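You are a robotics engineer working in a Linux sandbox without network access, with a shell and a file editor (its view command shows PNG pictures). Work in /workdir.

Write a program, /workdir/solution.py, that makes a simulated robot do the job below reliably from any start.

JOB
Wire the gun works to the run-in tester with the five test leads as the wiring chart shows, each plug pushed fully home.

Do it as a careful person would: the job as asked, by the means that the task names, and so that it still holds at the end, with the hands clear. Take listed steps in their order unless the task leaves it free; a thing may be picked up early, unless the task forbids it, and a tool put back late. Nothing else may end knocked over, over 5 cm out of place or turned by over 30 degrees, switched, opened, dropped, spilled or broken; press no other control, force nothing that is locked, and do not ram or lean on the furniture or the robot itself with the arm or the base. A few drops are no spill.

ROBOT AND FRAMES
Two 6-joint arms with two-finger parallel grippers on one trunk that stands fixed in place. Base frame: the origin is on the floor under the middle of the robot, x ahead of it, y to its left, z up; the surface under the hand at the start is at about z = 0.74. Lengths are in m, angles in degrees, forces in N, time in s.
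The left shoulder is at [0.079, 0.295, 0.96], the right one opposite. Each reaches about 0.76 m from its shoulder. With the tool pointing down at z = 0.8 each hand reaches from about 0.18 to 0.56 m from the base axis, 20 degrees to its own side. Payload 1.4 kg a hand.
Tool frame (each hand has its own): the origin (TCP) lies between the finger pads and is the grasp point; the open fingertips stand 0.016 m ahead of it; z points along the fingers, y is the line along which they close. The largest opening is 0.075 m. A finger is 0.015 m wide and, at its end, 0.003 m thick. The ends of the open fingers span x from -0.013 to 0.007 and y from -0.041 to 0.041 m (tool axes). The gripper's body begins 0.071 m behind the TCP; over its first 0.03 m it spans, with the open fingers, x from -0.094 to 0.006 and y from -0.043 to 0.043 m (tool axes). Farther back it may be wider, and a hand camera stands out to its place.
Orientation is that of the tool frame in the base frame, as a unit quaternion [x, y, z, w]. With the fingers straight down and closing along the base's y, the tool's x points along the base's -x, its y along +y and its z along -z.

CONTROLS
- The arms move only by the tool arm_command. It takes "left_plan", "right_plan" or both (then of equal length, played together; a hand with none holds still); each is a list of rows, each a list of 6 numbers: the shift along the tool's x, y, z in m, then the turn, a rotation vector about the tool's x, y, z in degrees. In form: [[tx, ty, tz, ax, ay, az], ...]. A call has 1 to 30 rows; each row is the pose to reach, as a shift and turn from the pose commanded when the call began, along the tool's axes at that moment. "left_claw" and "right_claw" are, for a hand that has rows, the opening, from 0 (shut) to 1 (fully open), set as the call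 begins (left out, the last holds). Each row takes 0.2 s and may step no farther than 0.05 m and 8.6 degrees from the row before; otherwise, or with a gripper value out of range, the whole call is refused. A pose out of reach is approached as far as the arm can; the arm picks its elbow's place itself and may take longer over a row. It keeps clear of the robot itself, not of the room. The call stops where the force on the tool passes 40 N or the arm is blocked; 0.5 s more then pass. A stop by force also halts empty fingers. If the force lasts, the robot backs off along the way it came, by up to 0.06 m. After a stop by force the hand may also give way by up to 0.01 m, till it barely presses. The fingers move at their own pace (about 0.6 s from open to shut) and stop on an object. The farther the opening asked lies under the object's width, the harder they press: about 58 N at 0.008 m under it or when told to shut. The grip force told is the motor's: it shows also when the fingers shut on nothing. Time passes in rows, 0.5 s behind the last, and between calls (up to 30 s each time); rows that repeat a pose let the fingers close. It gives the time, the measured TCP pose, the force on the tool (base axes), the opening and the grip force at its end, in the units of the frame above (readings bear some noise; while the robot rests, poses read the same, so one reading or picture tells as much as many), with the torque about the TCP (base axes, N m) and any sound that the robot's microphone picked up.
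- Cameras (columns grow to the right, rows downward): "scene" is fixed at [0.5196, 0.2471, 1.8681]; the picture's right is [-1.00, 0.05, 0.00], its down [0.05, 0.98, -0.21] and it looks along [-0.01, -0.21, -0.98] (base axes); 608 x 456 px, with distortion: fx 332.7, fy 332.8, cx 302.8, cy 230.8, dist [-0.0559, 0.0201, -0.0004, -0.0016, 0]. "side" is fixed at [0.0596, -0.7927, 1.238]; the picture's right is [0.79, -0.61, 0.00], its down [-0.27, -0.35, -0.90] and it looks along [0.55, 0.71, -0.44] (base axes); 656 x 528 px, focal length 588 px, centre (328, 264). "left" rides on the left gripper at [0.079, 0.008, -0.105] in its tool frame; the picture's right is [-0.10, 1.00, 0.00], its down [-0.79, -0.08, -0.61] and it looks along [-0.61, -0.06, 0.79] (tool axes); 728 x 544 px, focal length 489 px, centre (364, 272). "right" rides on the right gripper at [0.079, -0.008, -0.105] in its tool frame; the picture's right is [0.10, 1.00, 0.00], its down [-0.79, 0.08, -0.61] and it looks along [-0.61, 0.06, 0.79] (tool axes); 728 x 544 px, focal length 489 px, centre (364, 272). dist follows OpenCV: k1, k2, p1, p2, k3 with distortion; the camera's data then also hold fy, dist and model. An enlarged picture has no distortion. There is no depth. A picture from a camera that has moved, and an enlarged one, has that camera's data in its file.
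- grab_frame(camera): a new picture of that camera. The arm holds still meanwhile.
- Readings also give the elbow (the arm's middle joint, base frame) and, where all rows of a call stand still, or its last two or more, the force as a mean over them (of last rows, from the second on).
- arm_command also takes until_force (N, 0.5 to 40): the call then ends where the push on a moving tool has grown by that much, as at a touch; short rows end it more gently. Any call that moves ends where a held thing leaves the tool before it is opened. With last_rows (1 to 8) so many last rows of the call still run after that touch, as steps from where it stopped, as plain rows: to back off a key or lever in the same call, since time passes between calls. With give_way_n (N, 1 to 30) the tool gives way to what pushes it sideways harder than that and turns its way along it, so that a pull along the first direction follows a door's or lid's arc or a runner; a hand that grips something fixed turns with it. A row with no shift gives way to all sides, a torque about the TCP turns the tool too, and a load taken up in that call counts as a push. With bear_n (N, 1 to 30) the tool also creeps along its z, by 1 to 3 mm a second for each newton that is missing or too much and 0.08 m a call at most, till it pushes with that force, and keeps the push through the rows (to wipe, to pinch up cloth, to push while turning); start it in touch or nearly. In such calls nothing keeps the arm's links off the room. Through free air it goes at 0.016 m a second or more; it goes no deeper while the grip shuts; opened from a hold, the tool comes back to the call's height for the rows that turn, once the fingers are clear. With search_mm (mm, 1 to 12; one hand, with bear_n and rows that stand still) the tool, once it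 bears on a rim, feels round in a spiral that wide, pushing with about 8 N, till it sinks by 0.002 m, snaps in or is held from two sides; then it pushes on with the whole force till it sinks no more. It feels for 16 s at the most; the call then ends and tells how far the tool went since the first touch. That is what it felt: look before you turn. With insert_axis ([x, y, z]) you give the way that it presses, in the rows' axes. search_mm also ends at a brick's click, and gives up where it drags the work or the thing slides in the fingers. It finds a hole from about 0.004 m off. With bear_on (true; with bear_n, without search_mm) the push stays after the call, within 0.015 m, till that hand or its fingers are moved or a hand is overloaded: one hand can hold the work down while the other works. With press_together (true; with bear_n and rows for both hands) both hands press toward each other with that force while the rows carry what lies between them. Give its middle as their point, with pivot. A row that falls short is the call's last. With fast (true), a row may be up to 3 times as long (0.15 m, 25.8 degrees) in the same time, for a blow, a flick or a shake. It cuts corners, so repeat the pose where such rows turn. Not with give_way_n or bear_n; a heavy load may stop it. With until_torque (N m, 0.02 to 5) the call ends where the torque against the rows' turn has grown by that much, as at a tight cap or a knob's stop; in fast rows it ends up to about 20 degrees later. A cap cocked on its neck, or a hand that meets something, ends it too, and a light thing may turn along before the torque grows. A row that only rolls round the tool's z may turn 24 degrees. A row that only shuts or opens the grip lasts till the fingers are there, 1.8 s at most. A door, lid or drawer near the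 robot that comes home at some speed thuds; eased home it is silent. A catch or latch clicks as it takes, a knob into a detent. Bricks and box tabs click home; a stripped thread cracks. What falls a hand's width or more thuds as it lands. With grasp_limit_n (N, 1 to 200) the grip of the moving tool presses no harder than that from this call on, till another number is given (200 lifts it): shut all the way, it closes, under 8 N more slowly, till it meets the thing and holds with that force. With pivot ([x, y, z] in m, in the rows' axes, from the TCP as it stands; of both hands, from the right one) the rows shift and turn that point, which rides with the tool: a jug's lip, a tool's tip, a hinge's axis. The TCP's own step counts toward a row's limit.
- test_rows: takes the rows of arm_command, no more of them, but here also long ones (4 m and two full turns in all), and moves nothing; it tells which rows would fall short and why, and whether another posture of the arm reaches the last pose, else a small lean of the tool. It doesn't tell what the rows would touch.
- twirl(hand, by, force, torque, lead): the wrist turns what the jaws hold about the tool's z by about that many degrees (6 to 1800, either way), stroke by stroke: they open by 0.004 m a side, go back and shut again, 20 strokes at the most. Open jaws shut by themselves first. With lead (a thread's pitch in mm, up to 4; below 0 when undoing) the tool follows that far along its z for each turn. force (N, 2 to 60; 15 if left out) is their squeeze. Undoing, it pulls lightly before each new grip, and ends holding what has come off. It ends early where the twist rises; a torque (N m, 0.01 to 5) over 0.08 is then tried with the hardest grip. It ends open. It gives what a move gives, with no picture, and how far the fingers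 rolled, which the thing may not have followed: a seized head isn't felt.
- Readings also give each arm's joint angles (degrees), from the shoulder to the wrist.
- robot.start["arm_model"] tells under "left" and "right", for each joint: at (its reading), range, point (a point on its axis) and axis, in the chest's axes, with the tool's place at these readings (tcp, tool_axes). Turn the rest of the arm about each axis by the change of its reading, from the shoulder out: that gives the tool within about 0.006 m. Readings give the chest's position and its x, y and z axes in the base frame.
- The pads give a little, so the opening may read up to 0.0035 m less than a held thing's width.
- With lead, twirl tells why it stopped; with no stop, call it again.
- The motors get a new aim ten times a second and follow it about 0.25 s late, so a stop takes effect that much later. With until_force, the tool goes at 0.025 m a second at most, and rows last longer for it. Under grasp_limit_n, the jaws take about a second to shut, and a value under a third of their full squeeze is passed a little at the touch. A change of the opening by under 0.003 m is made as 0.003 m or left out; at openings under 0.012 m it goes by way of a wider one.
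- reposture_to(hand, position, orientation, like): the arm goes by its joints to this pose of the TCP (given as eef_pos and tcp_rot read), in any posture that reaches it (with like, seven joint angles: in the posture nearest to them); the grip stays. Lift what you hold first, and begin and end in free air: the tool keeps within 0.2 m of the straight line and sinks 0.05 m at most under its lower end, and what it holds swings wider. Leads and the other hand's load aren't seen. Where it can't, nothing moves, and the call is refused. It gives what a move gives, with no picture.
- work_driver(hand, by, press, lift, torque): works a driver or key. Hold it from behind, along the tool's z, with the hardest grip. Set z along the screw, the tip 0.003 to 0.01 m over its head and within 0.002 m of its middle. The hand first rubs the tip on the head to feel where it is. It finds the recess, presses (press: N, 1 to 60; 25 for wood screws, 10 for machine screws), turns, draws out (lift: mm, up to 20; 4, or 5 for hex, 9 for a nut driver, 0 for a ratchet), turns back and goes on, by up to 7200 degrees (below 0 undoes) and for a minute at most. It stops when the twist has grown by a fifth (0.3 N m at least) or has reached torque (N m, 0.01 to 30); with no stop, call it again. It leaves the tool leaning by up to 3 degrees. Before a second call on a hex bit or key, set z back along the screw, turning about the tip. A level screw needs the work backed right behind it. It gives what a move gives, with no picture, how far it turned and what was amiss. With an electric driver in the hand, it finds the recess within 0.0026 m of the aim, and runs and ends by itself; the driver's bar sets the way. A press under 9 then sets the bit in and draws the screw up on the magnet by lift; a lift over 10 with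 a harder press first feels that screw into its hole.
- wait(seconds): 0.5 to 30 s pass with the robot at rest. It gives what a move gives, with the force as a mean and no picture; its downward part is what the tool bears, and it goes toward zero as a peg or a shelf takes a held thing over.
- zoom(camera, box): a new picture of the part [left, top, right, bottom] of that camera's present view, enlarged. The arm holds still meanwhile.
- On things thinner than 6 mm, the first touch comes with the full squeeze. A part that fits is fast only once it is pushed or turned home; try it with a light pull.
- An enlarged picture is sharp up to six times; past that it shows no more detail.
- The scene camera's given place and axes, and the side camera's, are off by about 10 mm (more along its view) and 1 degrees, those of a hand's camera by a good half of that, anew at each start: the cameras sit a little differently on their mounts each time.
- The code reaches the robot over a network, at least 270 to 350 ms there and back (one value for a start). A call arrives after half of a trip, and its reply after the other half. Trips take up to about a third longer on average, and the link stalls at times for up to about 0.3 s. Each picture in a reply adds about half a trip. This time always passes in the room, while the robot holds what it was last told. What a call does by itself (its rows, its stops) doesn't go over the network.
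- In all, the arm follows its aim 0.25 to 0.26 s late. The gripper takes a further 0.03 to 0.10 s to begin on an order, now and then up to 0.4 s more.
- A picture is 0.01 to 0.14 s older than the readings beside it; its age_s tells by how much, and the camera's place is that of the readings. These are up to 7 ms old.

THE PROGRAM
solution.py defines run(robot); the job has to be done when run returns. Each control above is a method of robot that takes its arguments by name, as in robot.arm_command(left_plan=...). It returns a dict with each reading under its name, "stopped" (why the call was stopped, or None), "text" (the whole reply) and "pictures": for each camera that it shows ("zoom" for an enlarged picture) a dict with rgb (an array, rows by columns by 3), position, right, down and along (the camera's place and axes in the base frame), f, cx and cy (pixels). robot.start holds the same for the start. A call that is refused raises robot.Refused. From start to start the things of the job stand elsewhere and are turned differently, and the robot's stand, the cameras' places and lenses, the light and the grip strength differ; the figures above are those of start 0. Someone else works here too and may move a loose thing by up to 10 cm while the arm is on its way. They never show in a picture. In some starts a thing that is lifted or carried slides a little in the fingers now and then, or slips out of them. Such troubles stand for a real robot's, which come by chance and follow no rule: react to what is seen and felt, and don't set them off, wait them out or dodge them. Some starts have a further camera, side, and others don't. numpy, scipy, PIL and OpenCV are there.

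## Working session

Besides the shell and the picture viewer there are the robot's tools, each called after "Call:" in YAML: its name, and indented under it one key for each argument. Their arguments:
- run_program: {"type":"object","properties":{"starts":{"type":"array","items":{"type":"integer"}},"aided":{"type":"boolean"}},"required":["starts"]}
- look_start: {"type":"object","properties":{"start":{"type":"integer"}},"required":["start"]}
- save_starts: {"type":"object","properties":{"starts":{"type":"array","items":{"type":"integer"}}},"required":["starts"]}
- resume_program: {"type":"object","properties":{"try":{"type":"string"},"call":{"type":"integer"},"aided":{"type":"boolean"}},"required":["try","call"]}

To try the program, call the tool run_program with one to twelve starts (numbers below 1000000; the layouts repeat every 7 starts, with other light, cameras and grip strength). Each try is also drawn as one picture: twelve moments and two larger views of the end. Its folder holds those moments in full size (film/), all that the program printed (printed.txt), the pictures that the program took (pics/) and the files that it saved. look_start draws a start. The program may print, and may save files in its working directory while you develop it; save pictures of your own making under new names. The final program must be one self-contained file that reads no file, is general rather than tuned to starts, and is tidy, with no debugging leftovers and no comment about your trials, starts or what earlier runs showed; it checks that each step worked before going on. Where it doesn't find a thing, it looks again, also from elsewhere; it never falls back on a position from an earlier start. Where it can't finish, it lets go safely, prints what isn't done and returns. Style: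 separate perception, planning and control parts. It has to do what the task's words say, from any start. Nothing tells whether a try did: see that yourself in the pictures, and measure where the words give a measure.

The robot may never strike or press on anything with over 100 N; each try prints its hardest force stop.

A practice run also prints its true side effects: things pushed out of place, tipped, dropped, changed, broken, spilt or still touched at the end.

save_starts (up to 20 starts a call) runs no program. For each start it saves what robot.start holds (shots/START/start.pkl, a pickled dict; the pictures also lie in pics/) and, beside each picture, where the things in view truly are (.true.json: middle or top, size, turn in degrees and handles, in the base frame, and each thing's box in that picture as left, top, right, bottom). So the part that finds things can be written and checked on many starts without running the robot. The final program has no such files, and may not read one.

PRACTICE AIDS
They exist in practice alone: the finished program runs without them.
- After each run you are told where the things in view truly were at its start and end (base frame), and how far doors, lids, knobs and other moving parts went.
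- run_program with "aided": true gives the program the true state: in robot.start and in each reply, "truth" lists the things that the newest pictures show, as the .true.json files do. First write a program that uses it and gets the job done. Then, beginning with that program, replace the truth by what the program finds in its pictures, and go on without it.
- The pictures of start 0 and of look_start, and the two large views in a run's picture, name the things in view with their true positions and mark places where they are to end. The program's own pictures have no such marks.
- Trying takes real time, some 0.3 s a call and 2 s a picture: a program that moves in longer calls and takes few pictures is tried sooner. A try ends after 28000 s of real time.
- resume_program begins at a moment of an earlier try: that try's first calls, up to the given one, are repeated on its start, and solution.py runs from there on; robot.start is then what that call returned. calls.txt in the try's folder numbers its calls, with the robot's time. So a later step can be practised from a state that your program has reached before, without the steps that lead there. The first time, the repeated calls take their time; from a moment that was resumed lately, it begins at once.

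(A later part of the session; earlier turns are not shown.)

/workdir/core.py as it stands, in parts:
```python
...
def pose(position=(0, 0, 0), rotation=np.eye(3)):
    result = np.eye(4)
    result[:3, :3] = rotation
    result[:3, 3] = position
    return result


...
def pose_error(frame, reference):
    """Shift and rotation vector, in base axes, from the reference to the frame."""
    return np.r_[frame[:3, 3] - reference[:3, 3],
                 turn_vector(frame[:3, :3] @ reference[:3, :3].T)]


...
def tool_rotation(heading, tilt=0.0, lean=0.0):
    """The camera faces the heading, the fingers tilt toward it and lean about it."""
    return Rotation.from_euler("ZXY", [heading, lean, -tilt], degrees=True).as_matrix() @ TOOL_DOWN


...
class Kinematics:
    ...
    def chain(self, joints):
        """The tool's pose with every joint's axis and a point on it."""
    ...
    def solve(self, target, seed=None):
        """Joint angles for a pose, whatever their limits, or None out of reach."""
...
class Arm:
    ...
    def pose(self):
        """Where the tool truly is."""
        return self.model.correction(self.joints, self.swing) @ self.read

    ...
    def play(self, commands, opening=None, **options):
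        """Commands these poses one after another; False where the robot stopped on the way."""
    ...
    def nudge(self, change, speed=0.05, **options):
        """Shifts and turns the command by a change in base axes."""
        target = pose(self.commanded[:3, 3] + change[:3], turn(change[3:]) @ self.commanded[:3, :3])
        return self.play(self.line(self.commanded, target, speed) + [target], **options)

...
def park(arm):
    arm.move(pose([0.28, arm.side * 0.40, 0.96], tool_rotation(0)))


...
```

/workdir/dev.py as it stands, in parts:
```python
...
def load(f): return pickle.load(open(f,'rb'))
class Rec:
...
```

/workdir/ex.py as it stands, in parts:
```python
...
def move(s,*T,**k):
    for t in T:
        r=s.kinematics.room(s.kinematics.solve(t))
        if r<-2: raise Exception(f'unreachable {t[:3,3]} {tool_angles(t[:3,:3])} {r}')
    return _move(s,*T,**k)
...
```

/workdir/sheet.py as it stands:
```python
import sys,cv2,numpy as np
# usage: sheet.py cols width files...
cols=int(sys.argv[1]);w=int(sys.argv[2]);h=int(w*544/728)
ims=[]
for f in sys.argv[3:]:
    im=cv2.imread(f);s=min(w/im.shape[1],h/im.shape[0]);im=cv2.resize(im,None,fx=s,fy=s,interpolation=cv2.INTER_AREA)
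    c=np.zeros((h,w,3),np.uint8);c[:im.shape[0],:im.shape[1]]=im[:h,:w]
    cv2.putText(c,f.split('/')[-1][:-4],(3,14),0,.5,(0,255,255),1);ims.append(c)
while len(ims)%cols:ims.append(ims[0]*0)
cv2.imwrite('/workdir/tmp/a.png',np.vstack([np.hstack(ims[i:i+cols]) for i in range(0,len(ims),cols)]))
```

```bash
cd /workdir/runs/009_start0 && cat log.txt && python3 ../../sheet.py 4 480 p0*.jpg
```

```text
  c100 t=158.0 r n=6 [ 0.3317 -0.1685  0.9248] [38.2 15.3 -1.9] e=[-64.6 -85.8  37.9  -5.9   3.8 -15.6] F=[ 0.8  1.3 -1.2] gap=0.075 g=0.0 
  c101 picture 0
  c102 picture 1
   plug in socket frame [-22.5632  -0.81    -0.106    0.0182  -0.1046   0.0661]
  c103 t=178.2 l n=3 [0.4328 0.0834 0.7678] [-3.2 18.1  3.1] e=[ 10.5   0.4 -14.6   4.4  14.9  -3.2] F=[-8.9 -0.5  3.4] gap=0.0129 g=58.3 {'bear_n': 20, 'search_mm': 5, 'insert_axis': [-0.817733241557284, -0.006117249611367688, 0.5755648746313562]} || 
  c104 picture 2
  c105 picture 3
   plug in socket frame [-12.6307  -0.8692 -20.5284   3.8513  14.7842  -2.8683]
time_s: 178.2
left_eef_pos: [0.442, 0.0738, 0.774]
left_tcp_rot: [0.021, 0.984, 0.002, 0.175]
left_wrist_force: [-8.9, -0.5, 3.4]
left_mean force: [-11.1, 1.98, 2.04]
left_torque: [0.14, 0.14, -0.01]
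left_finger_gap: 0.0129
left_grip_force: 58.3
left_joint angles: [31.9, 42.5, 0.0, 94.7, 25.5, 100.3, 27.9]
left_elbow: [0.2279, 0.1949, 1.1552]
right_eef_pos: [0.3377, -0.1699, 0.9285]
right_tcp_rot: [-0.313, 0.938, 0.019, 0.148]
right_wrist_force: [0.4, 0.3, 0.1]
right_mean force: [1.04, 0.84, 0.2]
right_torque: [0.05, 0.0, 0.02]
right_finger_gap: 0.075
right_grip_force: 0.0
right_joint angles: [26.7, 2.3, 0.0, 113.5, 47.0, 90.3, -10.2]
right_elbow: [0.087, -0.286, 1.2236]
left joints allow a turn about the tool's z of: [150.0, -90.0]
the left tool went since the first touch: [0.0037, -0.0016, -0.0048]
chest position: [-0.0002, 0.0, 0.9601]
chest axes: [[1.0, 0.0, 0.0002], [0.0, 1.0, 0.0], [-0.0002, 0.0, 1.0]]
  c106 t=180.7 l n=3 [0.4328 0.0834 0.7678] [-3.2 18.1  3.1] e=[ 10.5   0.4 -14.6   4.4  14.9  -3.2] F=[-9.2 -0.5  1.8] gap=0.0129 g=57.7 
  c107 picture 4
  c108 picture 5
   plug in socket frame [-12.6307  -0.8692 -20.5284   3.8513  14.7842  -2.8683]
STATE in at call 108
  c109 t=183.0 l n=2 [0.4406 0.0809 0.7696] [-2.9 19.7  2.6] e=[ 18.4  -2.1 -12.4   3.8  13.3  -3. ] F=[-9.7 -0.7  1.3] gap=0.024 g=0.0 
  c110 picture 6
  c111 picture 7
   plug in socket frame [ -4.4018  -3.4289 -18.0779   3.2212  13.1892  -2.6787]
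  c112 t=185.9 l n=5 [0.4467 0.0801 0.7957] [-4.6  5.7  5. ] e=[16.4  0.  -5.1  3.3 13.8 -1. ] F=[-14.7   4.9  -2.7] gap=0.024 g=0.1 
  c113 picture 8
  c114 picture 9
   plug in socket frame [-2.5762 -3.5076  2.6779  6.2828 27.0763 -3.5164]
```

View /workdir/tmp/a.png

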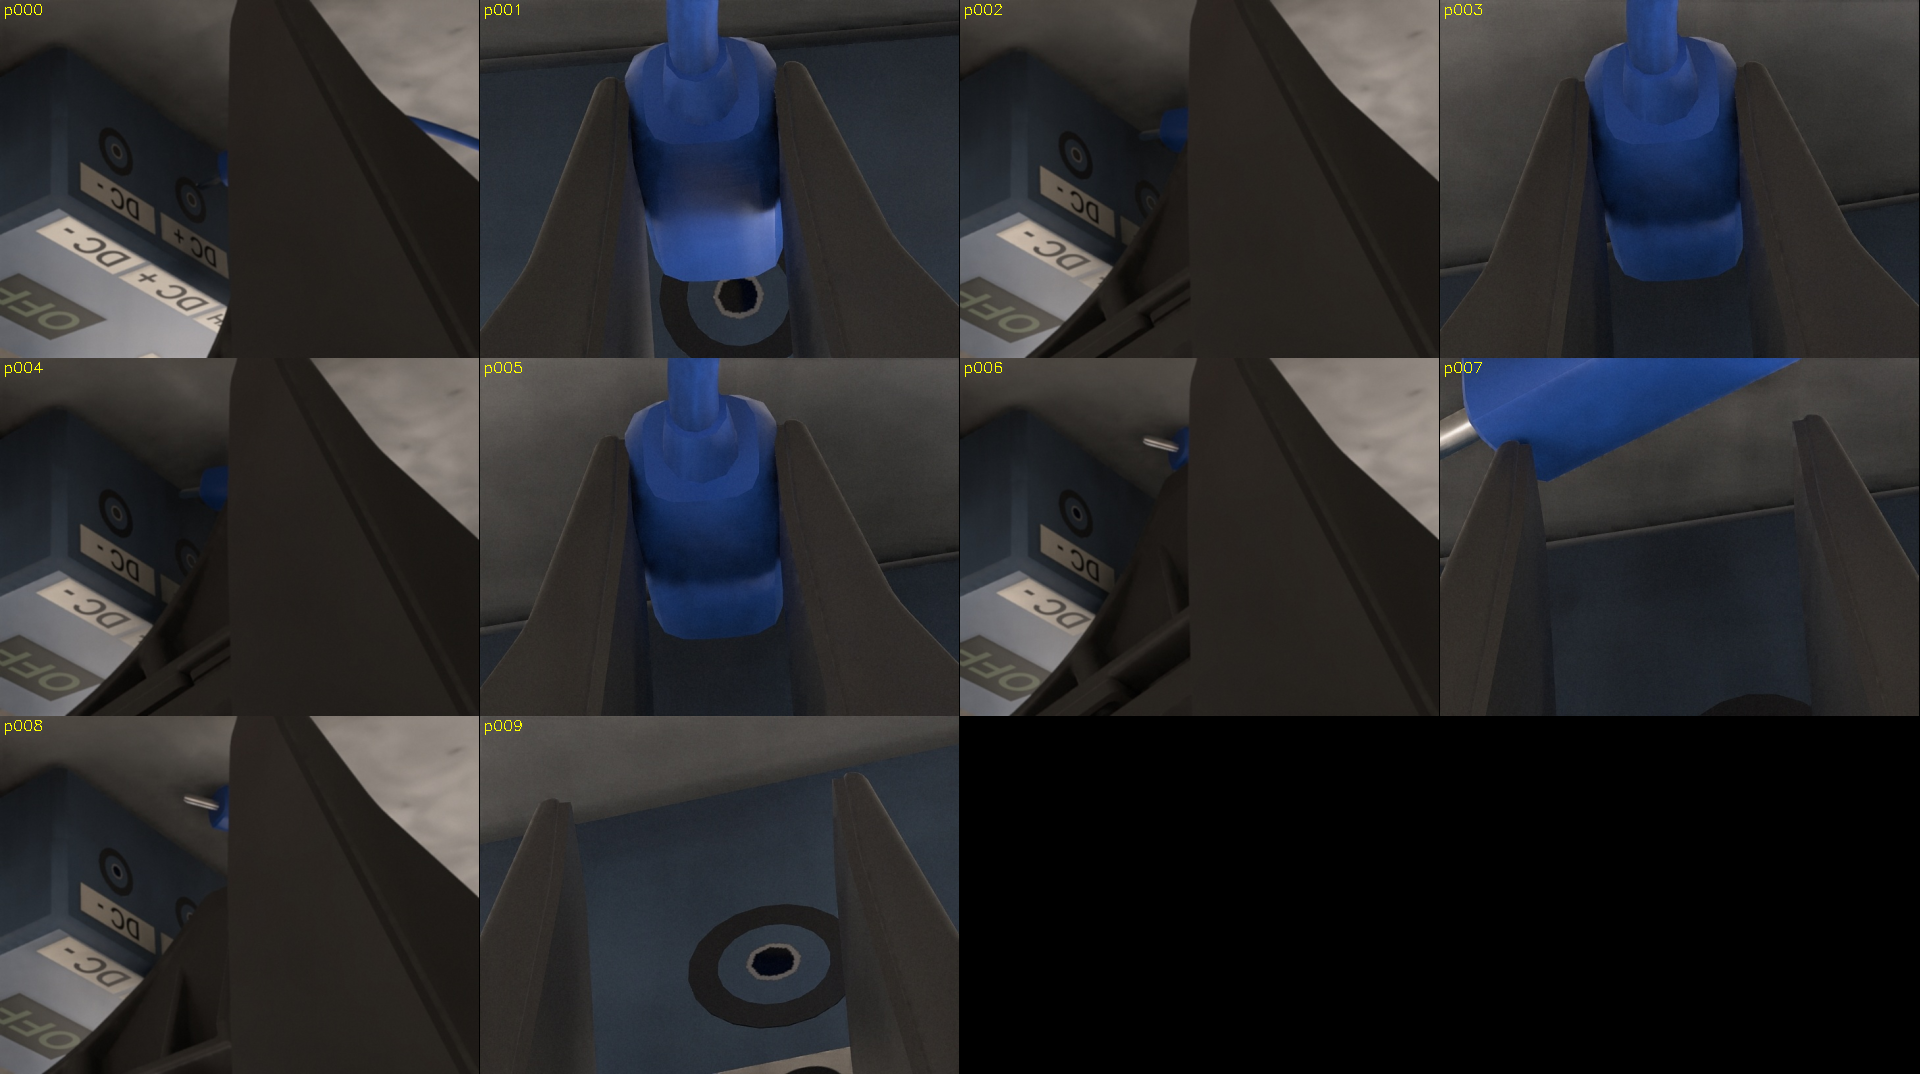

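```bash
cd /workdir && cat > solution.py <<'E'
import sys; sys.path.insert(0,'/workdir')
from ex import *
def run(robot):
    rec=Rec(robot);arms={h:Arm(rec,h) for h in HANDS};L,R=arms['left'],arms['right']
    park(R);D=[]
    def note(tag):
        r=rec.last;D.append(dict(tag=tag,cmd=L.commanded,read=L.read,q=L.joints,F=np.array(r.get('left_mean force',r['left_wrist_force'])),M=np.array(r['left_torque'])))
        pickle.dump((L.kinematics,D),open('data.pkl','wb'))
    def J():
        T,A,P=L.kinematics.chain(L.joints);return np.c_[np.cross(A,T[:3,3]-P),A].T
    L.move(pose([.39,.1,.81],tool_rotation(0,33)),opening=0);note('start')
    # all joints together: staircases
    for pattern in (np.ones(6),np.array([1,-1,1,-1,1,-1.])):
        for s in [1]*6+[-1]*9+[1]*3:
            L.nudge(J()@np.radians(s*pattern*np.array([.1,.1,.1,.25,.25,.25])));note('step')
    for d in (X,X,X,X,X,-X,-X,-X,-X,-X):
        L.nudge(np.r_[d*.003,0,0,0]);note('x')
    for h,t,l,x,y in ((0,30,0,.36,.1),(0,0,-30,.34,.08),(0,0,0,.36,.1)):
        L.move(pose([x,y,.78],tool_rotation(h,t,l)))
        for z in (.755,.745,.735,.725,.715,.73,.745):
            L.move(pose([x,y,z],tool_rotation(h,t,l)),speed=.03);L.play([L.commanded]*3);note('press')
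        L.move(pose([x,y,.79],tool_rotation(h,t,l)))
E
```

```text
(no output)
```

Call:
run_program:
  starts: [0,2,3]

```text
start 0: the program ran to its end; ended at 153 s after 96 calls; force stops 1, the hardest at 40 N; side effects: none; picture: runs/010_start0/film.png
truly, at the start (base frame, m): brown test lead middle [0.541, -0.326, 0.743]; brown plug middle [0.388, -0.349, 0.747], turned 36.0 degrees; brown plug middle [0.388, -0.301, 0.747], turned 40.0 degrees; blue test lead middle [0.532, 0.314, 0.749]; blue plug middle [0.389, 0.269, 0.747], turned 49.0 degrees; blue plug middle [0.378, 0.316, 0.747], turned 11.0 degrees; green test lead middle [0.62, 0.291, 0.743]; green plug middle [0.465, 0.284, 0.747], turned 59.0 degrees; green plug middle [0.471, 0.332, 0.747], turned 52.0 degrees; red test lead middle [0.546, -0.43, 0.743]; red plug middle [0.392, -0.436, 0.747], turned -27.0 degrees; red plug middle [0.397, -0.388, 0.747], turned -69.0 degrees; yellow test lead middle [0.63, 0.448, 0.743]; yellow plug middle [0.48, 0.416, 0.747], turned 3.0 degrees; yellow plug middle [0.477, 0.464, 0.747], turned -59.0 degrees; wiring chart middle [0.692, 0.004, 0.907], turned -89.0 degrees
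truly, at the end (base frame, m): brown test lead middle [0.541, -0.326, 0.743]; brown plug middle [0.388, -0.349, 0.747], turned 36.0 degrees; brown plug middle [0.388, -0.301, 0.747], turned 40.0 degrees; blue test lead middle [0.532, 0.314, 0.749]; blue plug middle [0.389, 0.269, 0.747], turned 49.0 degrees; blue plug middle [0.378, 0.316, 0.747], turned 11.0 degrees; green test lead middle [0.62, 0.291, 0.743]; green plug middle [0.465, 0.284, 0.747], turned 59.0 degrees; green plug middle [0.471, 0.332, 0.747], turned 52.0 degrees; red test lead middle [0.546, -0.43, 0.743]; red plug middle [0.392, -0.436, 0.747], turned -27.0 degrees; red plug middle [0.397, -0.388, 0.747], turned -69.0 degrees; yellow test lead middle [0.63, 0.448, 0.743]; yellow plug middle [0.48, 0.416, 0.747], turned 3.0 degrees; yellow plug middle [0.477, 0.464, 0.747], turned -59.0 degrees; wiring chart middle [0.692, 0.004, 0.907], turned -89.0 degrees

start 2: the program ran to its end; ended at 154 s after 96 calls; force stops 1, the hardest at 41 N; side effects: none; picture: runs/010_start2/film.png
truly, at the start (base frame, m): brown test lead middle [0.493, -0.415, 0.744]; brown plug middle [0.361, -0.371, 0.747], turned -52.0 degrees; brown plug middle [0.384, -0.329, 0.747], turned -39.0 degrees; blue test lead middle [0.566, 0.3, 0.743]; blue plug middle [0.406, 0.311, 0.747], turned 83.0 degrees; blue plug middle [0.43, 0.356, 0.747], turned -10.0 degrees; green test lead middle [0.678, 0.343, 0.743]; green plug middle [0.529, 0.302, 0.747], turned 20.0 degrees; green plug middle [0.524, 0.36, 0.747], turned 68.0 degrees; red test lead middle [0.688, -0.357, 0.743]; red plug middle [0.572, -0.459, 0.747], turned 65.0 degrees; red plug middle [0.546, -0.419, 0.747], turned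 -137.0 degrees; yellow test lead middle [0.536, 0.412, 0.743]; yellow plug middle [0.381, 0.44, 0.747], turned -57.0 degrees; yellow plug middle [0.408, 0.48, 0.747], turned -9.0 degrees
truly, at the end (base frame, m): brown test lead middle [0.493, -0.415, 0.744]; brown plug middle [0.361, -0.371, 0.747], turned -52.0 degrees; brown plug middle [0.384, -0.329, 0.747], turned -39.0 degrees; blue test lead middle [0.566, 0.3, 0.743]; blue plug middle [0.406, 0.311, 0.747], turned 83.0 degrees; blue plug middle [0.43, 0.356, 0.747], turned -10.0 degrees; green test lead middle [0.678, 0.343, 0.743]; green plug middle [0.529, 0.302, 0.747], turned 20.0 degrees; green plug middle [0.524, 0.36, 0.747], turned 68.0 degrees; red test lead middle [0.688, -0.357, 0.743]; red plug middle [0.572, -0.459, 0.747], turned 65.0 degrees; red plug middle [0.546, -0.419, 0.747], turned -137.0 degrees; yellow test lead middle [0.536, 0.412, 0.743]; yellow plug middle [0.381, 0.44, 0.747], turned -57.0 degrees; yellow plug middle [0.408, 0.48, 0.747], turned -9.0 degrees; wiring chart middle [0.764, 0.037, 0.907], turned -104.0 degrees

start 3: the program ran to its end; ended at 149 s after 96 calls; force stops 1, the hardest at 40 N; side effects: none; picture: runs/010_start3/film.png
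truly, at the start (base frame, m): brown test lead middle [0.571, -0.321, 0.743]; brown plug middle [0.42, -0.353, 0.747], turned 39.0 degrees; brown plug middle [0.418, -0.305, 0.747], turned 43.0 degrees; blue test lead middle [0.571, 0.308, 0.743]; blue plug middle [0.418, 0.323, 0.747], turned 7.0 degrees; blue plug middle [0.43, 0.37, 0.747], turned 64.0 degrees; green test lead middle [0.68, 0.399, 0.744]; green plug middle [0.527, 0.371, 0.747], turned 114.0 degrees; green plug middle [0.528, 0.419, 0.747], turned 18.0 degrees; red test lead middle [0.656, -0.408, 0.743]; red plug middle [0.532, -0.5, 0.747], turned 7.0 degrees; red plug middle [0.51, -0.457, 0.747], turned -35.0 degrees; yellow test lead middle [0.616, 0.459, 0.743]; yellow plug middle [0.465, 0.484, 0.747], turned -25.0 degrees; yellow plug middle [0.478, 0.53, 0.747], turned -109.0 degrees
truly, at the end (base frame, m): brown test lead middle [0.571, -0.321, 0.743]; brown plug middle [0.42, -0.353, 0.747], turned 39.0 degrees; brown plug middle [0.418, -0.305, 0.747], turned 43.0 degrees; blue test lead middle [0.571, 0.308, 0.743]; blue plug middle [0.418, 0.323, 0.747], turned 7.0 degrees; blue plug middle [0.43, 0.37, 0.747], turned 64.0 degrees; green test lead middle [0.68, 0.399, 0.744]; green plug middle [0.527, 0.371, 0.747], turned 114.0 degrees; green plug middle [0.528, 0.419, 0.747], turned 18.0 degrees; red test lead middle [0.656, -0.408, 0.743]; red plug middle [0.532, -0.5, 0.747], turned 7.0 degrees; red plug middle [0.51, -0.457, 0.747], turned -35.0 degrees; yellow test lead middle [0.616, 0.459, 0.743]; yellow plug middle [0.465, 0.484, 0.747], turned -25.0 degrees; yellow plug middle [0.478, 0.53, 0.747], turned -109.0 degrees; wiring chart middle [0.73, 0.002, 0.907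], turned -93.0 degrees
```

```bash
cd /workdir && export OMP_NUM_THREADS=1 && cat > t1.py <<'E'
from ex import *
np.set_printoptions(precision=2)
for st in (0,2,3):
    K,D=load(f'runs/010_start{st}/data.pkl');A=[];B=[]
    q0=None
    for d in D:
        T,Ax,P=K.chain(d['q']);J=np.c_[np.cross(Ax,T[:3,3]-P),Ax].T
        if q0 is None:q0=d['read']
        e=np.degrees(np.linalg.solve(J,pose_error(d['cmd'],d['read'])));tau=J.T@np.r_[d['F'],d['M']]
        q=np.degrees(np.linalg.solve(J,pose_error(d['read'],q0)))
        if st==0 or (st==2 and d['tag']!='press'): print(d['tag'],'cmd-q',e,'moved',q if d['tag']!='press' else '','tau',tau,d['F'])
        if d['tag']=='press':A.append(e);B.append(tau)
    A=np.radians(A);B=np.array(B)
    print(st,'K',[np.polyfit(A[:,i],B[:,i],1).round(2) for i in range(6)])
E
python3 t1.py
```

```text
start cmd-q [ 0.25  0.83 -0.39 -0.03  0.37 -0.01] moved [-0.  0. -0.  0.  0. -0.] tau [-0.3   0.25  0.14  0.06  0.09 -0.02] [ 0.6  0.5 -0.6]
step cmd-q [ 0.27  0.61 -0.37  0.07  0.66  0.17] moved [ 0.08  0.33  0.07  0.15 -0.05  0.06] tau [-0.46 -0.02  0.24  0.15  0.23 -0.13] [0.  1.6 0.3]
step cmd-q [ 0.09  0.41 -0.21 -0.12  0.31  0.07] moved [ 0.36  0.65 -0.01  0.6   0.54  0.44] tau [-0.48  0.22  0.59  0.32  0.16 -0.09] [-0.5  1.9 -0.1]
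step cmd-q [ 0.11  0.5  -0.12  0.15  0.55  0.36] moved [ 0.44  0.67 -0.    0.59  0.55  0.4 ] tau [-0.07  0.03  0.14  0.12  0.04 -0.05] [-0.2  0.4  0.2]
step cmd-q [ 0.19  0.41 -0.03  0.06  0.64  0.3 ] moved [0.45 0.88 0.01 0.92 0.69 0.72] tau [ 0.23 -0.24 -0.13 -0.02 -0.09  0.02] [-0.5 -0.4  0.7]
step cmd-q [ 0.01  0.32 -0.03  0.09  0.32  0.2 ] moved [0.74 1.1  0.08 1.16 1.25 1.1 ] tau [-0.05  0.09  0.16  0.09  0.01 -0.07] [-0.1  0.4 -0.1]
step cmd-q [0.24 0.35 0.06 0.18 0.62 0.4 ] moved [0.6  1.18 0.08 1.32 1.18 1.14] tau [-0.12 -0.12 -0.14 -0.05  0.01 -0.01] [0.4 0.2 0.3]
step cmd-q [ 0.12  0.27 -0.05 -0.25  0.37  0.22] moved [0.62 1.17 0.09 1.48 1.18 1.07] tau [-0.45 -0.1  -0.01  0.01  0.17 -0.03] [0.5 1.1 0.3]
step cmd-q [-0.    0.21 -0.16 -0.01  0.02 -0.05] moved [0.65 1.12 0.1  1.01 1.29 1.09] tau [ 0.01 -0.27 -0.24 -0.08  0.    0.01] [ 0.1 -0.1  0.7]
step cmd-q [ 0.02  0.12 -0.23 -0.24  0.07 -0.24] moved [0.53 1.1  0.08 0.98 0.99 1.03] tau [ 0.38 -0.18  0.15  0.18 -0.12 -0.  ] [-1.4 -0.3  1. ]
step cmd-q [-0.   -0.01 -0.19  0.04  0.09 -0.13] moved [ 0.45  1.11 -0.05  0.46  0.73  0.65] tau [ 0.21  0.35  0.12 -0.01 -0.1   0.01] [ 0.1 -0.7 -1.1]
step cmd-q [ 0.06 -0.04  0.04 -0.05  0.21  0.03] moved [ 0.29  1.03 -0.37  0.29  0.37  0.24] tau [ 0.39 -0.43 -1.63 -0.95 -0.19  0.14] [ 3.4 -3.3 -0.5]
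step cmd-q [-0.07 -0.17  0.07 -0.17 -0.07 -0.2 ] moved [ 0.32  1.05 -0.51  0.16  0.4   0.21] tau [-0.21  0.   -0.16 -0.1   0.07  0.  ] [ 0.8  0.1 -0.2]
step cmd-q [-0.22 -0.26 -0.05 -0.05 -0.06 -0.14] moved [ 0.36  1.05 -0.49 -0.21  0.13 -0.09] tau [-0.51  0.48  1.56  0.97  0.26 -0.19] [-2.8  3.3  0.5]
step cmd-q [-0.06 -0.29 -0.07 -0.04 -0.08 -0.01] moved [ 0.11  0.98 -0.57 -0.47 -0.09 -0.48] tau [ 0.1   0.24  0.11  0.02 -0.03  0.02] [ 0.  -0.4 -0.7]
step cmd-q [-0.17 -0.4  -0.06 -0.01 -0.22  0.01] moved [ 0.12  0.99 -0.68 -0.75 -0.21 -0.74] tau [ 0.3   0.25  0.16  0.04 -0.12  0.04] [-0.4 -0.7 -0.7]
step cmd-q [-0.14 -0.25 -0.02  0.2   0.15  0.15] moved [ 0.18  0.95 -0.62 -0.7  -0.33 -0.63] tau [ 0.23 -0.02 -0.44 -0.29 -0.12  0.03] [ 1.  -1.2 -0.5]
step cmd-q [-0.11 -0.22 -0.01  0.47  0.18  0.01] moved [ 0.26  1.01 -0.53 -0.72 -0.11 -0.24] tau [ 0.32 -0.11 -0.55 -0.33 -0.14  0.04] [ 1.  -1.5 -0.3]
step cmd-q [ 0.   -0.1   0.19 -0.12  0.26 -0.04] moved [ 0.24  1.   -0.63  0.11  0.06  0.07] tau [ 0.19  0.06 -0.04 -0.05 -0.1   0.02] [ 0.  -0.5 -0.3]
step cmd-q [-0.01 -0.25  0.39 -0.33  0.17 -0.18] moved [ 0.35  1.05 -0.73  0.07  0.4  -0.05] tau [-0.2   0.25 -0.3  -0.27  0.03  0.02] [ 1.8 -0.5 -1.3]
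step cmd-q [ 0.07 -0.36  0.48 -0.57  0.41 -0.45] moved [ 0.37  1.06 -0.72  0.05  0.41 -0.03] tau [-0.04 -0.03 -0.04 -0.01  0.   -0.03] [0.2 0.1 0.1]
step cmd-q [ 0.02 -0.34  0.01  0.01  0.34 -0.34] moved [ 0.52  0.95 -0.15 -0.78  0.73 -0.39] tau [ 0.16  0.29  0.03 -0.05 -0.08  0.03] [ 0.3 -0.7 -1. ]
step cmd-q [ 0.16 -0.32  0.05 -0.19  0.28 -0.09] moved [ 0.48  0.83 -0.08 -0.86  1.03 -0.9 ] tau [ 0.38  0.01 -1.36 -0.85 -0.22  0.08] [ 3.7 -3.3 -1.6]
step cmd-q [ 0.2  -0.19 -0.24  0.15  0.5   0.05] moved [ 0.53  0.6   0.32 -1.46  1.06 -1.3 ] tau [-0.23 -0.13 -0.34 -0.17  0.09  0.  ] [1.1 0.  0.1]
step cmd-q [ 0.26 -0.3  -0.13 -0.12  0.73 -0.24] moved [ 0.57  0.61  0.3  -1.44  1.07 -1.27] tau [ 0.09  0.54  0.33  0.07 -0.1   0.02] [ 0.1 -0.3 -1.6]
step cmd-q [ 0.14 -0.13 -0.4   0.38  0.51  0.01] moved [ 0.59  0.54  0.47 -1.69  1.05 -1.27] tau [-0.12 -0.09 -0.12 -0.05  0.01 -0.02] [0.4 0.2 0.2]
step cmd-q [ 0.08 -0.06 -0.28  0.25  0.14  0.29] moved [ 0.56  0.58  0.25 -1.3   1.17 -1.29] tau [-0.02 -0.23 -0.07  0.02  0.02  0.01] [-0.3  0.2  0.8]
step cmd-q [-0.05  0.03 -0.44  0.6  -0.05  0.02] moved [ 0.59  0.58  0.31 -1.39  1.11 -0.77] tau [-0.27 -0.44 -0.24 -0.02  0.18 -0.07] [0.2 0.7 1.4]
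step cmd-q [-0.11  0.13 -0.25  0.05 -0.21  0.3 ] moved [ 0.55  0.59  0.02 -0.59  1.02 -0.8 ] tau [-0.2   0.02  0.39  0.24  0.14 -0.1 ] [-0.8  1.2  0.4]
step cmd-q [-0.16  0.18 -0.06 -0.26 -0.45 -0.06] moved [ 0.5   0.63 -0.27 -0.03  1.01 -0.18] tau [-0.13  0.23  0.3   0.13  0.05 -0.02] [-0.2  0.5 -0.5]
step cmd-q [-0.13  0.29 -0.18  0.01 -0.19  0.31] moved [ 0.38  0.63 -0.25 -0.05  0.51 -0.3 ] tau [-0.13  0.21  0.58  0.33  0.07 -0.03] [-1.1  1.   0. ]
step cmd-q [-0.15  0.29 -0.29  0.22 -0.2   0.07] moved [ 0.29  0.73 -0.24 -0.01  0.26  0.19] tau [ 0.13  0.18  0.52  0.32 -0.03 -0.06] [-1.3  0.5  0.1]
step cmd-q [-0.15  0.3  -0.21 -0.11 -0.1  -0.12] moved [ 0.19  0.82 -0.42  0.57 -0.1   0.62] tau [-0.36  0.41  1.14  0.63  0.14 -0.1 ] [-2.   2.4 -0.1]
step cmd-q [-0.27  0.41 -0.5   0.43 -0.38  0.27] moved [ 0.21  0.81 -0.23  0.27 -0.06  0.49] tau [-0.13  0.05  0.26  0.17  0.08 -0.09] [-0.4  0.8  0.2]
step cmd-q [-0.17  0.29 -0.36  0.16 -0.13  0.01] moved [ 0.21  0.83 -0.27  0.29 -0.06  0.49] tau [-0.17  0.23  0.48  0.26  0.09 -0.04] [-0.7  0.9 -0.2]
step cmd-q [-0.05  0.2  -0.25 -0.1   0.13 -0.22] moved [ 0.19  0.82 -0.28  0.3  -0.07  0.47] tau [-0.14  0.07  0.22  0.15  0.04 -0.02] [-0.3  0.6  0.1]
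step cmd-q [-0.12  0.   -0.18  0.22  0.12 -0.14] moved [ 0.36  0.91 -0.25 -0.27  0.19  0.14] tau [ 0.12 -0.1   0.16  0.09 -0.05 -0.01] [-0.9  0.3  0.4]
x cmd-q [-0.19  0.1  -0.22  0.23 -0.   -0.28] moved [ 0.13  1.22 -0.82 -0.16  0.17  0.01] tau [ 0.09  0.03  0.58  0.37 -0.03  0.01] [-1.9  0.8  0.6]
x cmd-q [-0.25  0.38 -0.39  0.04 -0.12 -0.32] moved [-0.09  1.36 -1.26  0.14  0.15 -0.21] tau [ 0.01  0.1   0.41  0.23  0.02 -0.01] [-1.1  0.6  0.1]
x cmd-q [-0.31  0.32 -0.45  0.33 -0.3  -0.43] moved [-0.3   1.84 -1.84 -0.01  0.19 -0.36] tau [ 0.06 -0.11  0.35  0.25  0.    0.02] [-1.5  0.6  0.8]
x cmd-q [-0.2   0.39 -0.38  0.13 -0.16 -0.25] moved [-0.68  2.18 -2.56  0.33 -0.08 -0.79] tau [-0.6   0.08  0.35  0.2   0.26 -0.04] [-0.1  1.7  0.1]
x cmd-q [-0.17  0.3  -0.4   0.18 -0.26 -0.32] moved [-0.97  2.69 -3.19  0.45 -0.1  -0.96] tau [-0.19  0.25  0.75  0.44  0.1  -0.06] [-1.5  1.4  0.1]
x cmd-q [-0.09 -0.13  0.28 -0.03 -0.2  -0.13] moved [-0.78  2.7  -3.24  0.53 -0.03 -0.89] tau [-0.03 -0.11 -0.14 -0.09  0.02  0.  ] [0.2 0.  0.1]
x cmd-q [-0.05 -0.5   0.3  -0.07 -0.13  0.06] moved [-0.55  2.66 -2.61  0.43  0.03 -0.84] tau [-0.25 -0.19 -0.5  -0.29  0.09 -0.01] [ 1.5 -0.1  0. ]
x cmd-q [ 0.08 -0.78  0.49 -0.32  0.06  0.21] moved [-0.41  2.51 -2.17  0.54 -0.02 -0.74] tau [ 0.23  0.27 -0.1  -0.14 -0.15  0.04] [ 0.6 -1.  -1.1]
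x cmd-q [ 0.12 -0.48  0.17 -0.34  0.23  0.19] moved [-0.17  1.8  -1.22  0.41 -0.06 -0.46] tau [-0.25  0.03 -0.52 -0.35  0.08  0.02] [ 2.  -0.5 -0.8]
x cmd-q [ 0.1  -0.55  0.52 -0.46  0.26  0.19] moved [ 0.14  1.47 -0.96  0.41  0.05 -0.19] tau [-0.05 -0.21 -0.43 -0.23  0.02 -0.03] [ 1.  -0.3  0.2]
press cmd-q [-0.05  0.39  0.02 -0.22 -0.06  0.2 ] moved  tau [-0.13 -0.52 -0.25 -0.03  0.07 -0.01] [0.02 0.37 1.73]
press cmd-q [-0.09  2.24  0.24 -2.26 -0.23  0.21] moved  tau [ 0.03 -2.91 -0.72  0.2   0.2  -0.07] [-3.11  1.9  10.9 ]
press cmd-q [-0.22  3.9   0.51 -4.15 -0.65  0.42] moved  tau [ 0.3  -5.19 -0.83  0.62  0.36 -0.15] [-7.23  3.61 20.32]
press cmd-q [-0.55  5.62  0.76 -6.19 -1.36  0.59] moved  tau [ 0.79 -7.52 -0.88  1.01  0.45 -0.24] [-11.91   5.16  29.76]
press cmd-q [ 0.03 -0.05 -0.06  1.26  0.11 -0.13] moved  tau [ 0.12 -0.94 -0.47 -0.    0.15 -0.09] [-0.4  -0.15  3.39]
press cmd-q [-0.88  4.26  0.76 -4.61 -2.35  1.03] moved  tau [ 1.26 -7.91 -0.89  1.1   0.47 -0.3 ] [-13.29   4.49  31.38]
press cmd-q [-0.75  1.69  0.49 -1.8  -2.16  1.  ] moved  tau [ 0.94 -4.33 -1.13  0.29  0.22 -0.24] [-5.75  0.84 16.24]
press cmd-q [ 0.05 -0.16 -0.29  1.01  1.41 -0.4 ] moved  tau [-0.02 -1.17  0.19  0.47 -0.34  0.02] [-2.1   1.74  5.11]
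press cmd-q [ 0.27  1.12 -0.06 -0.74  2.33 -0.47] moved  tau [-0.45 -2.53  0.33  0.95 -0.68  0.08] [-3.85  4.52 10.87]
press cmd-q [ 1.19  1.91  0.17 -2.23  4.49 -0.43] moved  tau [-1.45 -4.25  0.06  1.21 -0.9   0.02] [-4.39  8.54 17.08]
press cmd-q [ 1.74  2.88  0.33 -3.79  5.97 -0.78] moved  tau [-2.37 -5.58 -0.    1.53 -1.12  0.04] [-4.93 12.16 22.33]
press cmd-q [ 2.19  3.93  0.55 -5.46  7.33 -0.95] moved  tau [-3.1  -7.09 -0.35  1.74 -1.51  0.1 ] [-5.11 14.88 27.75]
press cmd-q [ 2.14  1.51  0.68 -3.2   6.95 -0.95] moved  tau [-2.92 -4.88 -0.95  0.78 -0.72  0.06] [-0.79 10.85 17.75]
press cmd-q [ 1.52 -0.15  0.41 -0.81  5.2  -0.9 ] moved  tau [-2.1  -3.07 -1.29  0.08 -0.24  0.04] [1.64 6.1  9.86]
press cmd-q [ 0.21 -0.14 -0.16  1.24  1.53  0.29] moved  tau [-0.25 -1.18 -0.51  0.12  0.04  0.  ] [0.06 0.67 3.4 ]
press cmd-q [ 0.22  1.15  0.1  -0.31  1.53  0.3 ] moved  tau [-0.07 -2.27 -0.26  0.9  -0.12 -0.04] [-2.34  1.73  8.1 ]
press cmd-q [ 0.21  2.28  0.62 -2.05  1.59  0.29] moved  tau [-0.1  -3.71 -0.62  1.27 -0.17 -0.07] [-3.26  2.46 12.77]
press cmd-q [ 0.19  3.33  1.21 -3.99  1.5   0.27] moved  tau [-0.07 -5.16 -1.09  1.6  -0.22 -0.09] [-3.92  2.86 17.35]
press cmd-q [ 0.18  4.13  2.16 -6.19  1.63  0.28] moved  tau [-0.11 -7.15 -2.26  1.64 -0.3  -0.07] [-3.08  2.41 22.65]
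press cmd-q [ 0.2   2.36  1.65 -3.83  1.57  0.3 ] moved  tau [-0.44 -5.3  -2.67  0.39 -0.06  0.  ] [ 1.06  0.68 14.96]
press cmd-q [ 0.32  0.72  0.82 -1.06  1.67  0.4 ] moved  tau [-0.17 -2.95 -2.01 -0.17 -0.08  0.04] [ 2.08 -0.81  7.53]
0 K [array([-78.84,   0.04]), array([-69.43,  -1.6 ]), array([-62.89,  -0.22]), array([-10.25,   0.33]), array([-9.69,  0.09]), array([-8.57, -0.04])]
start cmd-q [ 0.27  0.35  0.28 -0.09  0.35  0.51] moved [-0.  0. -0.  0.  0. -0.] tau [ 0.14 -0.17 -0.17 -0.07 -0.06 -0.02] [ 0.  -0.3  0.4]
step cmd-q [0.36 0.02 0.11 0.16 0.61 0.27] moved [ 0.01  0.45  0.26 -0.   -0.02  0.49] tau [-0.31  0.11  0.43  0.26  0.12 -0.11] [-0.5  1.4  0.2]
step cmd-q [0.1  0.14 0.08 0.16 0.27 0.14] moved [0.37 0.44 0.37 0.25 0.55 0.9 ] tau [-0.29 -0.17 -0.09 -0.05  0.1   0.  ] [0.3 0.7 0.4]
step cmd-q [ 0.09  0.3  -0.12  0.5   0.28  0.31] moved [0.48 0.39 0.67 0.17 0.79 0.98] tau [ 0.1   0.18  0.04 -0.02 -0.08 -0.01] [ 0.2 -0.3 -0.6]
step cmd-q [ 0.13  0.36 -0.07  0.19  0.23  0.11] moved [0.54 0.46 0.7  0.73 1.06 1.45] tau [-0.45  0.17  0.64  0.42  0.22 -0.12] [-0.8  1.9  0.4]
step cmd-q [0.06 0.36 0.02 0.35 0.15 0.36] moved [0.71 0.57 0.7  0.84 1.39 1.46] tau [-0.1  -0.05 -0.05 -0.03  0.02 -0.  ] [0.2 0.2 0.1]
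step cmd-q [0.1  0.25 0.19 0.17 0.22 0.24] moved [0.77 0.81 0.62 1.27 1.54 1.85] tau [ 0.11 -0.3  -0.23 -0.07 -0.04  0.  ] [-0.1 -0.2  0.8]
step cmd-q [ 0.06  0.14 -0.04  0.13  0.09  0.04] moved [0.71 0.82 0.74 1.06 1.42 1.8 ] tau [ 0.31 -0.07  0.05  0.07 -0.1   0.01] [-0.8 -0.5  0.4]
step cmd-q [-0.08  0.01  0.16 -0.28 -0.21 -0.1 ] moved [0.75 0.83 0.45 1.22 1.48 1.68] tau [ 0.09  0.23  0.39  0.21 -0.07 -0.  ] [-0.8  0.2 -0.3]
step cmd-q [-0.11 -0.03 -0.01  0.04 -0.09 -0.27] moved [0.68 0.76 0.52 0.65 1.13 1.59] tau [-0.15  0.24  0.38  0.21  0.08 -0.02] [-0.4  0.6 -0.3]
step cmd-q [-0.08 -0.08 -0.23  0.15 -0.13 -0.27] moved [0.55 0.71 0.65 0.28 0.92 1.33] tau [ 0.13  0.18 -0.58 -0.47 -0.11  0.1 ] [ 1.9 -1.6 -1.6]
step cmd-q [-0.02 -0.14 -0.3  -0.05  0.02 -0.08] moved [0.4  0.66 0.62 0.22 0.53 0.89] tau [-0.03  0.64  0.35  0.04  0.01 -0.03] [ 0.4 -0.1 -2. ]
step cmd-q [-0.05 -0.33  0.09  0.02 -0.04 -0.06] moved [ 0.32  0.75  0.15 -0.09  0.34  0.61] tau [ 0.08 -0.17 -0.63 -0.37 -0.05  0.05] [ 1.4 -1.1 -0.2]
step cmd-q [-0.14 -0.43  0.01 -0.26 -0.29 -0.3 ] moved [ 0.31  0.74  0.12 -0.07  0.34  0.6 ] tau [-0.06  0.06  0.02 -0.03  0.05  0.03] [ 0.1  0.  -0.3]
step cmd-q [-0.21 -0.23 -0.32  0.4  -0.4  -0.26] moved [ 0.28  0.44  0.35 -0.98  0.2   0.31] tau [ 0.23 -0.47 -0.83 -0.46 -0.08  0.13] [ 1.  -1.5  0.5]
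step cmd-q [-0.3  -0.25 -0.05 -0.16 -0.22 -0.23] moved [ 0.27  0.37 -0.02 -0.67 -0.23  0.04] tau [-0.05 -0.07  0.13  0.1   0.04 -0.  ] [-0.5  0.4  0.4]
step cmd-q [-0.16 -0.18  0.08  0.05 -0.05  0.07] moved [ 0.23  0.4  -0.05 -0.62 -0.15 -0.01] tau [ 0.51  0.31  0.28  0.12 -0.25  0.05] [-0.9 -1.  -0.7]
step cmd-q [-0.04  0.06 -0.33  0.54  0.21  0.08] moved [ 0.21  0.26  0.46 -0.87 -0.16  0.23] tau [ 0.19  0.05 -0.26 -0.18 -0.1   0.05] [ 0.6 -1.  -0.5]
step cmd-q [ 0.02  0.06 -0.04  0.24  0.44  0.22] moved [ 0.25  0.36  0.27 -0.32 -0.14  0.34] tau [-0.27 -0.04 -0.12 -0.07  0.11 -0.03] [0.7 0.4 0. ]
step cmd-q [ 0.2   0.11 -0.14  0.2   0.23  0.08] moved [ 0.17  0.21  0.47 -0.53  0.32  0.23] tau [ 0.52 -0.16 -1.71 -1.06 -0.23  0.13] [ 4.1 -4.1 -1.5]
step cmd-q [-0.04 -0.12  0.02  0.09  0.17 -0.18] moved [ 0.51  0.35  0.41 -0.67  0.63  0.23] tau [-0.33 -0.59 -0.72 -0.3   0.17 -0.04] [1.4 0.2 1.3]
step cmd-q [ 0.25 -0.2   0.   -0.01  0.5   0.11] moved [ 0.32  0.33  0.53 -0.83  0.54 -0.3 ] tau [ 0.43 -0.2  -0.49 -0.27 -0.23  0.08] [ 0.4 -1.5  0.1]
step cmd-q [ 0.2  -0.25  0.02 -0.17  0.36 -0.18] moved [ 0.47  0.28  0.61 -0.92  0.93 -0.27] tau [-0.2   0.63  0.67  0.28  0.06 -0.05] [-0.3  0.8 -1.4]
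step cmd-q [ 0.22 -0.39  0.23 -0.43  0.49 -0.22] moved [ 0.54  0.32  0.51 -0.92  1.06 -0.48] tau [-0.33  0.11  0.14  0.05  0.11 -0.01] [ 0.3  0.8 -0.3]
step cmd-q [ 0.02 -0.41  0.31 -0.54  0.12 -0.34] moved [ 0.84  0.26  0.53 -1.07  1.67 -0.63] tau [-0.3  -0.09 -0.43 -0.25  0.09 -0.02] [ 1.6  0.  -0.2]
step cmd-q [-0.09 -0.22  0.   -0.19 -0.13 -0.09] moved [ 0.85  0.16  0.73 -1.18  1.67 -0.63] tau [-0.03  0.67  0.35  0.05 -0.05  0.01] [ 0.5 -0.2 -2. ]
step cmd-q [-0.11 -0.13 -0.07  0.01 -0.22  0.07] moved [ 0.78  0.17  0.7  -1.12  1.52 -0.53] tau [-0.22  0.26  0.21  0.07  0.09 -0.04] [ 0.3  0.5 -0.7]
step cmd-q [-0.03 -0.01 -0.21  0.18  0.08  0.32] moved [ 0.6   0.15  0.75 -1.05  0.96 -0.53] tau [ 0.28  0.38 -0.02 -0.13 -0.15  0.04] [ 0.5 -1.1 -1.5]
step cmd-q [-0.11  0.04  0.02 -0.28 -0.15  0.15] moved [ 0.57  0.2   0.41 -0.32  0.95 -0.11] tau [ 0.08 -0.17  0.09  0.12  0.03 -0.07] [-0.7  0.3  0.8]
step cmd-q [-0.03  0.22 -0.26  0.27 -0.09  0.3 ] moved [ 0.39  0.12  0.6  -0.62  0.64 -0.  ] tau [-0.12  0.04  0.16  0.11  0.05 -0.04] [-0.2  0.5  0.1]
step cmd-q [-0.2   0.2  -0.09  0.07 -0.31  0.17] moved [ 0.47  0.23  0.33 -0.18  0.6   0.38] tau [ 0.28 -0.08 -1.08 -0.67 -0.12  0.02] [ 2.8 -2.4 -1. ]
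step cmd-q [-0.18  0.26 -0.08  0.01 -0.3   0.18] moved [0.35 0.27 0.21 0.13 0.34 0.61] tau [-0.15  0.63  0.65  0.2   0.07  0.02] [-0.5  0.6 -1.7]
step cmd-q [-0.16  0.11  0.15 -0.1  -0.29  0.08] moved [ 0.23  0.53 -0.11  0.48  0.08  0.96] tau [ 0.3  -0.07 -0.15 -0.05 -0.13  0.01] [-0.1 -0.8  0.2]
step cmd-q [-0.15  0.17 -0.02  0.18 -0.17  0.33] moved [ 0.11  0.56 -0.04  0.44 -0.3   0.95] tau [ 0.68 -0.11 -0.12 -0.04 -0.27  0.  ] [-0.8 -1.4  0.3]
step cmd-q [-0.02  0.05  0.03  0.02  0.09  0.1 ] moved [ 0.08  0.59  0.01  0.36 -0.31  0.92] tau [-0.36 -0.37 -0.31 -0.09  0.19 -0.  ] [0.6 0.6 1. ]
step cmd-q [ 0.01  0.04 -0.25  0.37  0.12 -0.1 ] moved [ 0.15  0.51  0.39 -0.24 -0.09  0.88] tau [-0.37  0.06 -0.06 -0.08  0.12  0.03] [ 0.8  0.5 -0.4]
step cmd-q [ 0.24 -0.11 -0.08  0.02  0.49 -0.26] moved [ 0.02  0.55  0.31 -0.14 -0.21  0.8 ] tau [-0.14  0.28  0.94  0.58  0.09 -0.08] [-2.   1.6  0.3]
x cmd-q [-0.06  0.33 -0.34  0.09  0.16 -0.43] moved [ 0.03  0.52 -0.03 -0.1  -0.01  0.7 ] tau [-0.08  0.34  0.7   0.39  0.02 -0.  ] [-1.3  0.9 -0.3]
x cmd-q [ 0.03  0.52 -0.42  0.1   0.14 -0.33] moved [-0.34  0.75 -0.57  0.01 -0.13  0.33] tau [-0.05 -0.17  0.32  0.25  0.02 -0.01] [-1.3  0.9  1. ]
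x cmd-q [-0.1   0.31 -0.26  0.15 -0.07 -0.39] moved [-0.5   1.37 -1.36  0.09 -0.06  0.14] tau [-0.17  0.47  0.71  0.34  0.07  0.02] [-1.   0.9 -0.8]
x cmd-q [-0.09  0.34 -0.26  0.24 -0.16 -0.46] moved [-0.77  1.76 -2.    0.16 -0.09 -0.04] tau [-0.24  0.15  0.47  0.26  0.12 -0.03] [-0.8  1.1  0. ]
x cmd-q [-0.1   0.55 -0.41  0.22 -0.1  -0.6 ] moved [-1.03  1.97 -2.5   0.32 -0.28 -0.14] tau [ 0.19  0.47  0.92  0.49 -0.09  0.01] [-2.1  0.6 -0.5]
x cmd-q [-0.02  0.02  0.29  0.03 -0.13 -0.4 ] moved [-0.83  2.08 -2.56  0.38 -0.12 -0.1 ] tau [-0.08 -0.37 -0.48 -0.22  0.05  0.05] [ 0.7 -0.3  0.7]
x cmd-q [ 0.12 -0.34  0.33 -0.14  0.06 -0.16] moved [-0.7   2.02 -1.96  0.41 -0.18 -0.1 ] tau [-0.13 -0.13 -0.47 -0.3   0.07  0.01] [ 1.3 -0.4 -0.2]
x cmd-q [ 0.2  -0.39  0.03 -0.14  0.22 -0.05] moved [-0.51  1.66 -1.03  0.27 -0.21  0.05] tau [ 0.34 -0.02 -0.48 -0.3  -0.17  0.03] [ 1.  -1.5 -0.5]
x cmd-q [ 0.29 -0.61  0.27 -0.16  0.45  0.1 ] moved [-0.32  1.46 -0.65  0.16 -0.29  0.16] tau [-0.15  0.11 -0.36 -0.25  0.04 -0.05] [ 1.7 -0.4 -0.8]
x cmd-q [ 0.14 -0.5   0.32 -0.2   0.15  0.04] moved [ 0.12  0.94 -0.08  0.08  0.13  0.49] tau [-0.27  0.22 -0.09 -0.11  0.06 -0.01] [ 1.2  0.1 -0.9]
2 K [array([-81.06,   0.24]), array([-72.07,  -1.24]), array([-51.54,  -0.39]), array([-11.23,   0.3 ]), array([-9.  ,  0.06]), array([-6.7 , -0.04])]
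3 K [array([-84.4 ,   0.18]), array([-69.63,  -1.51]), array([-54.81,  -0.31]), array([-13.04,   0.17]), array([-9.98,  0.04]), array([-9.46, -0.01])]
```

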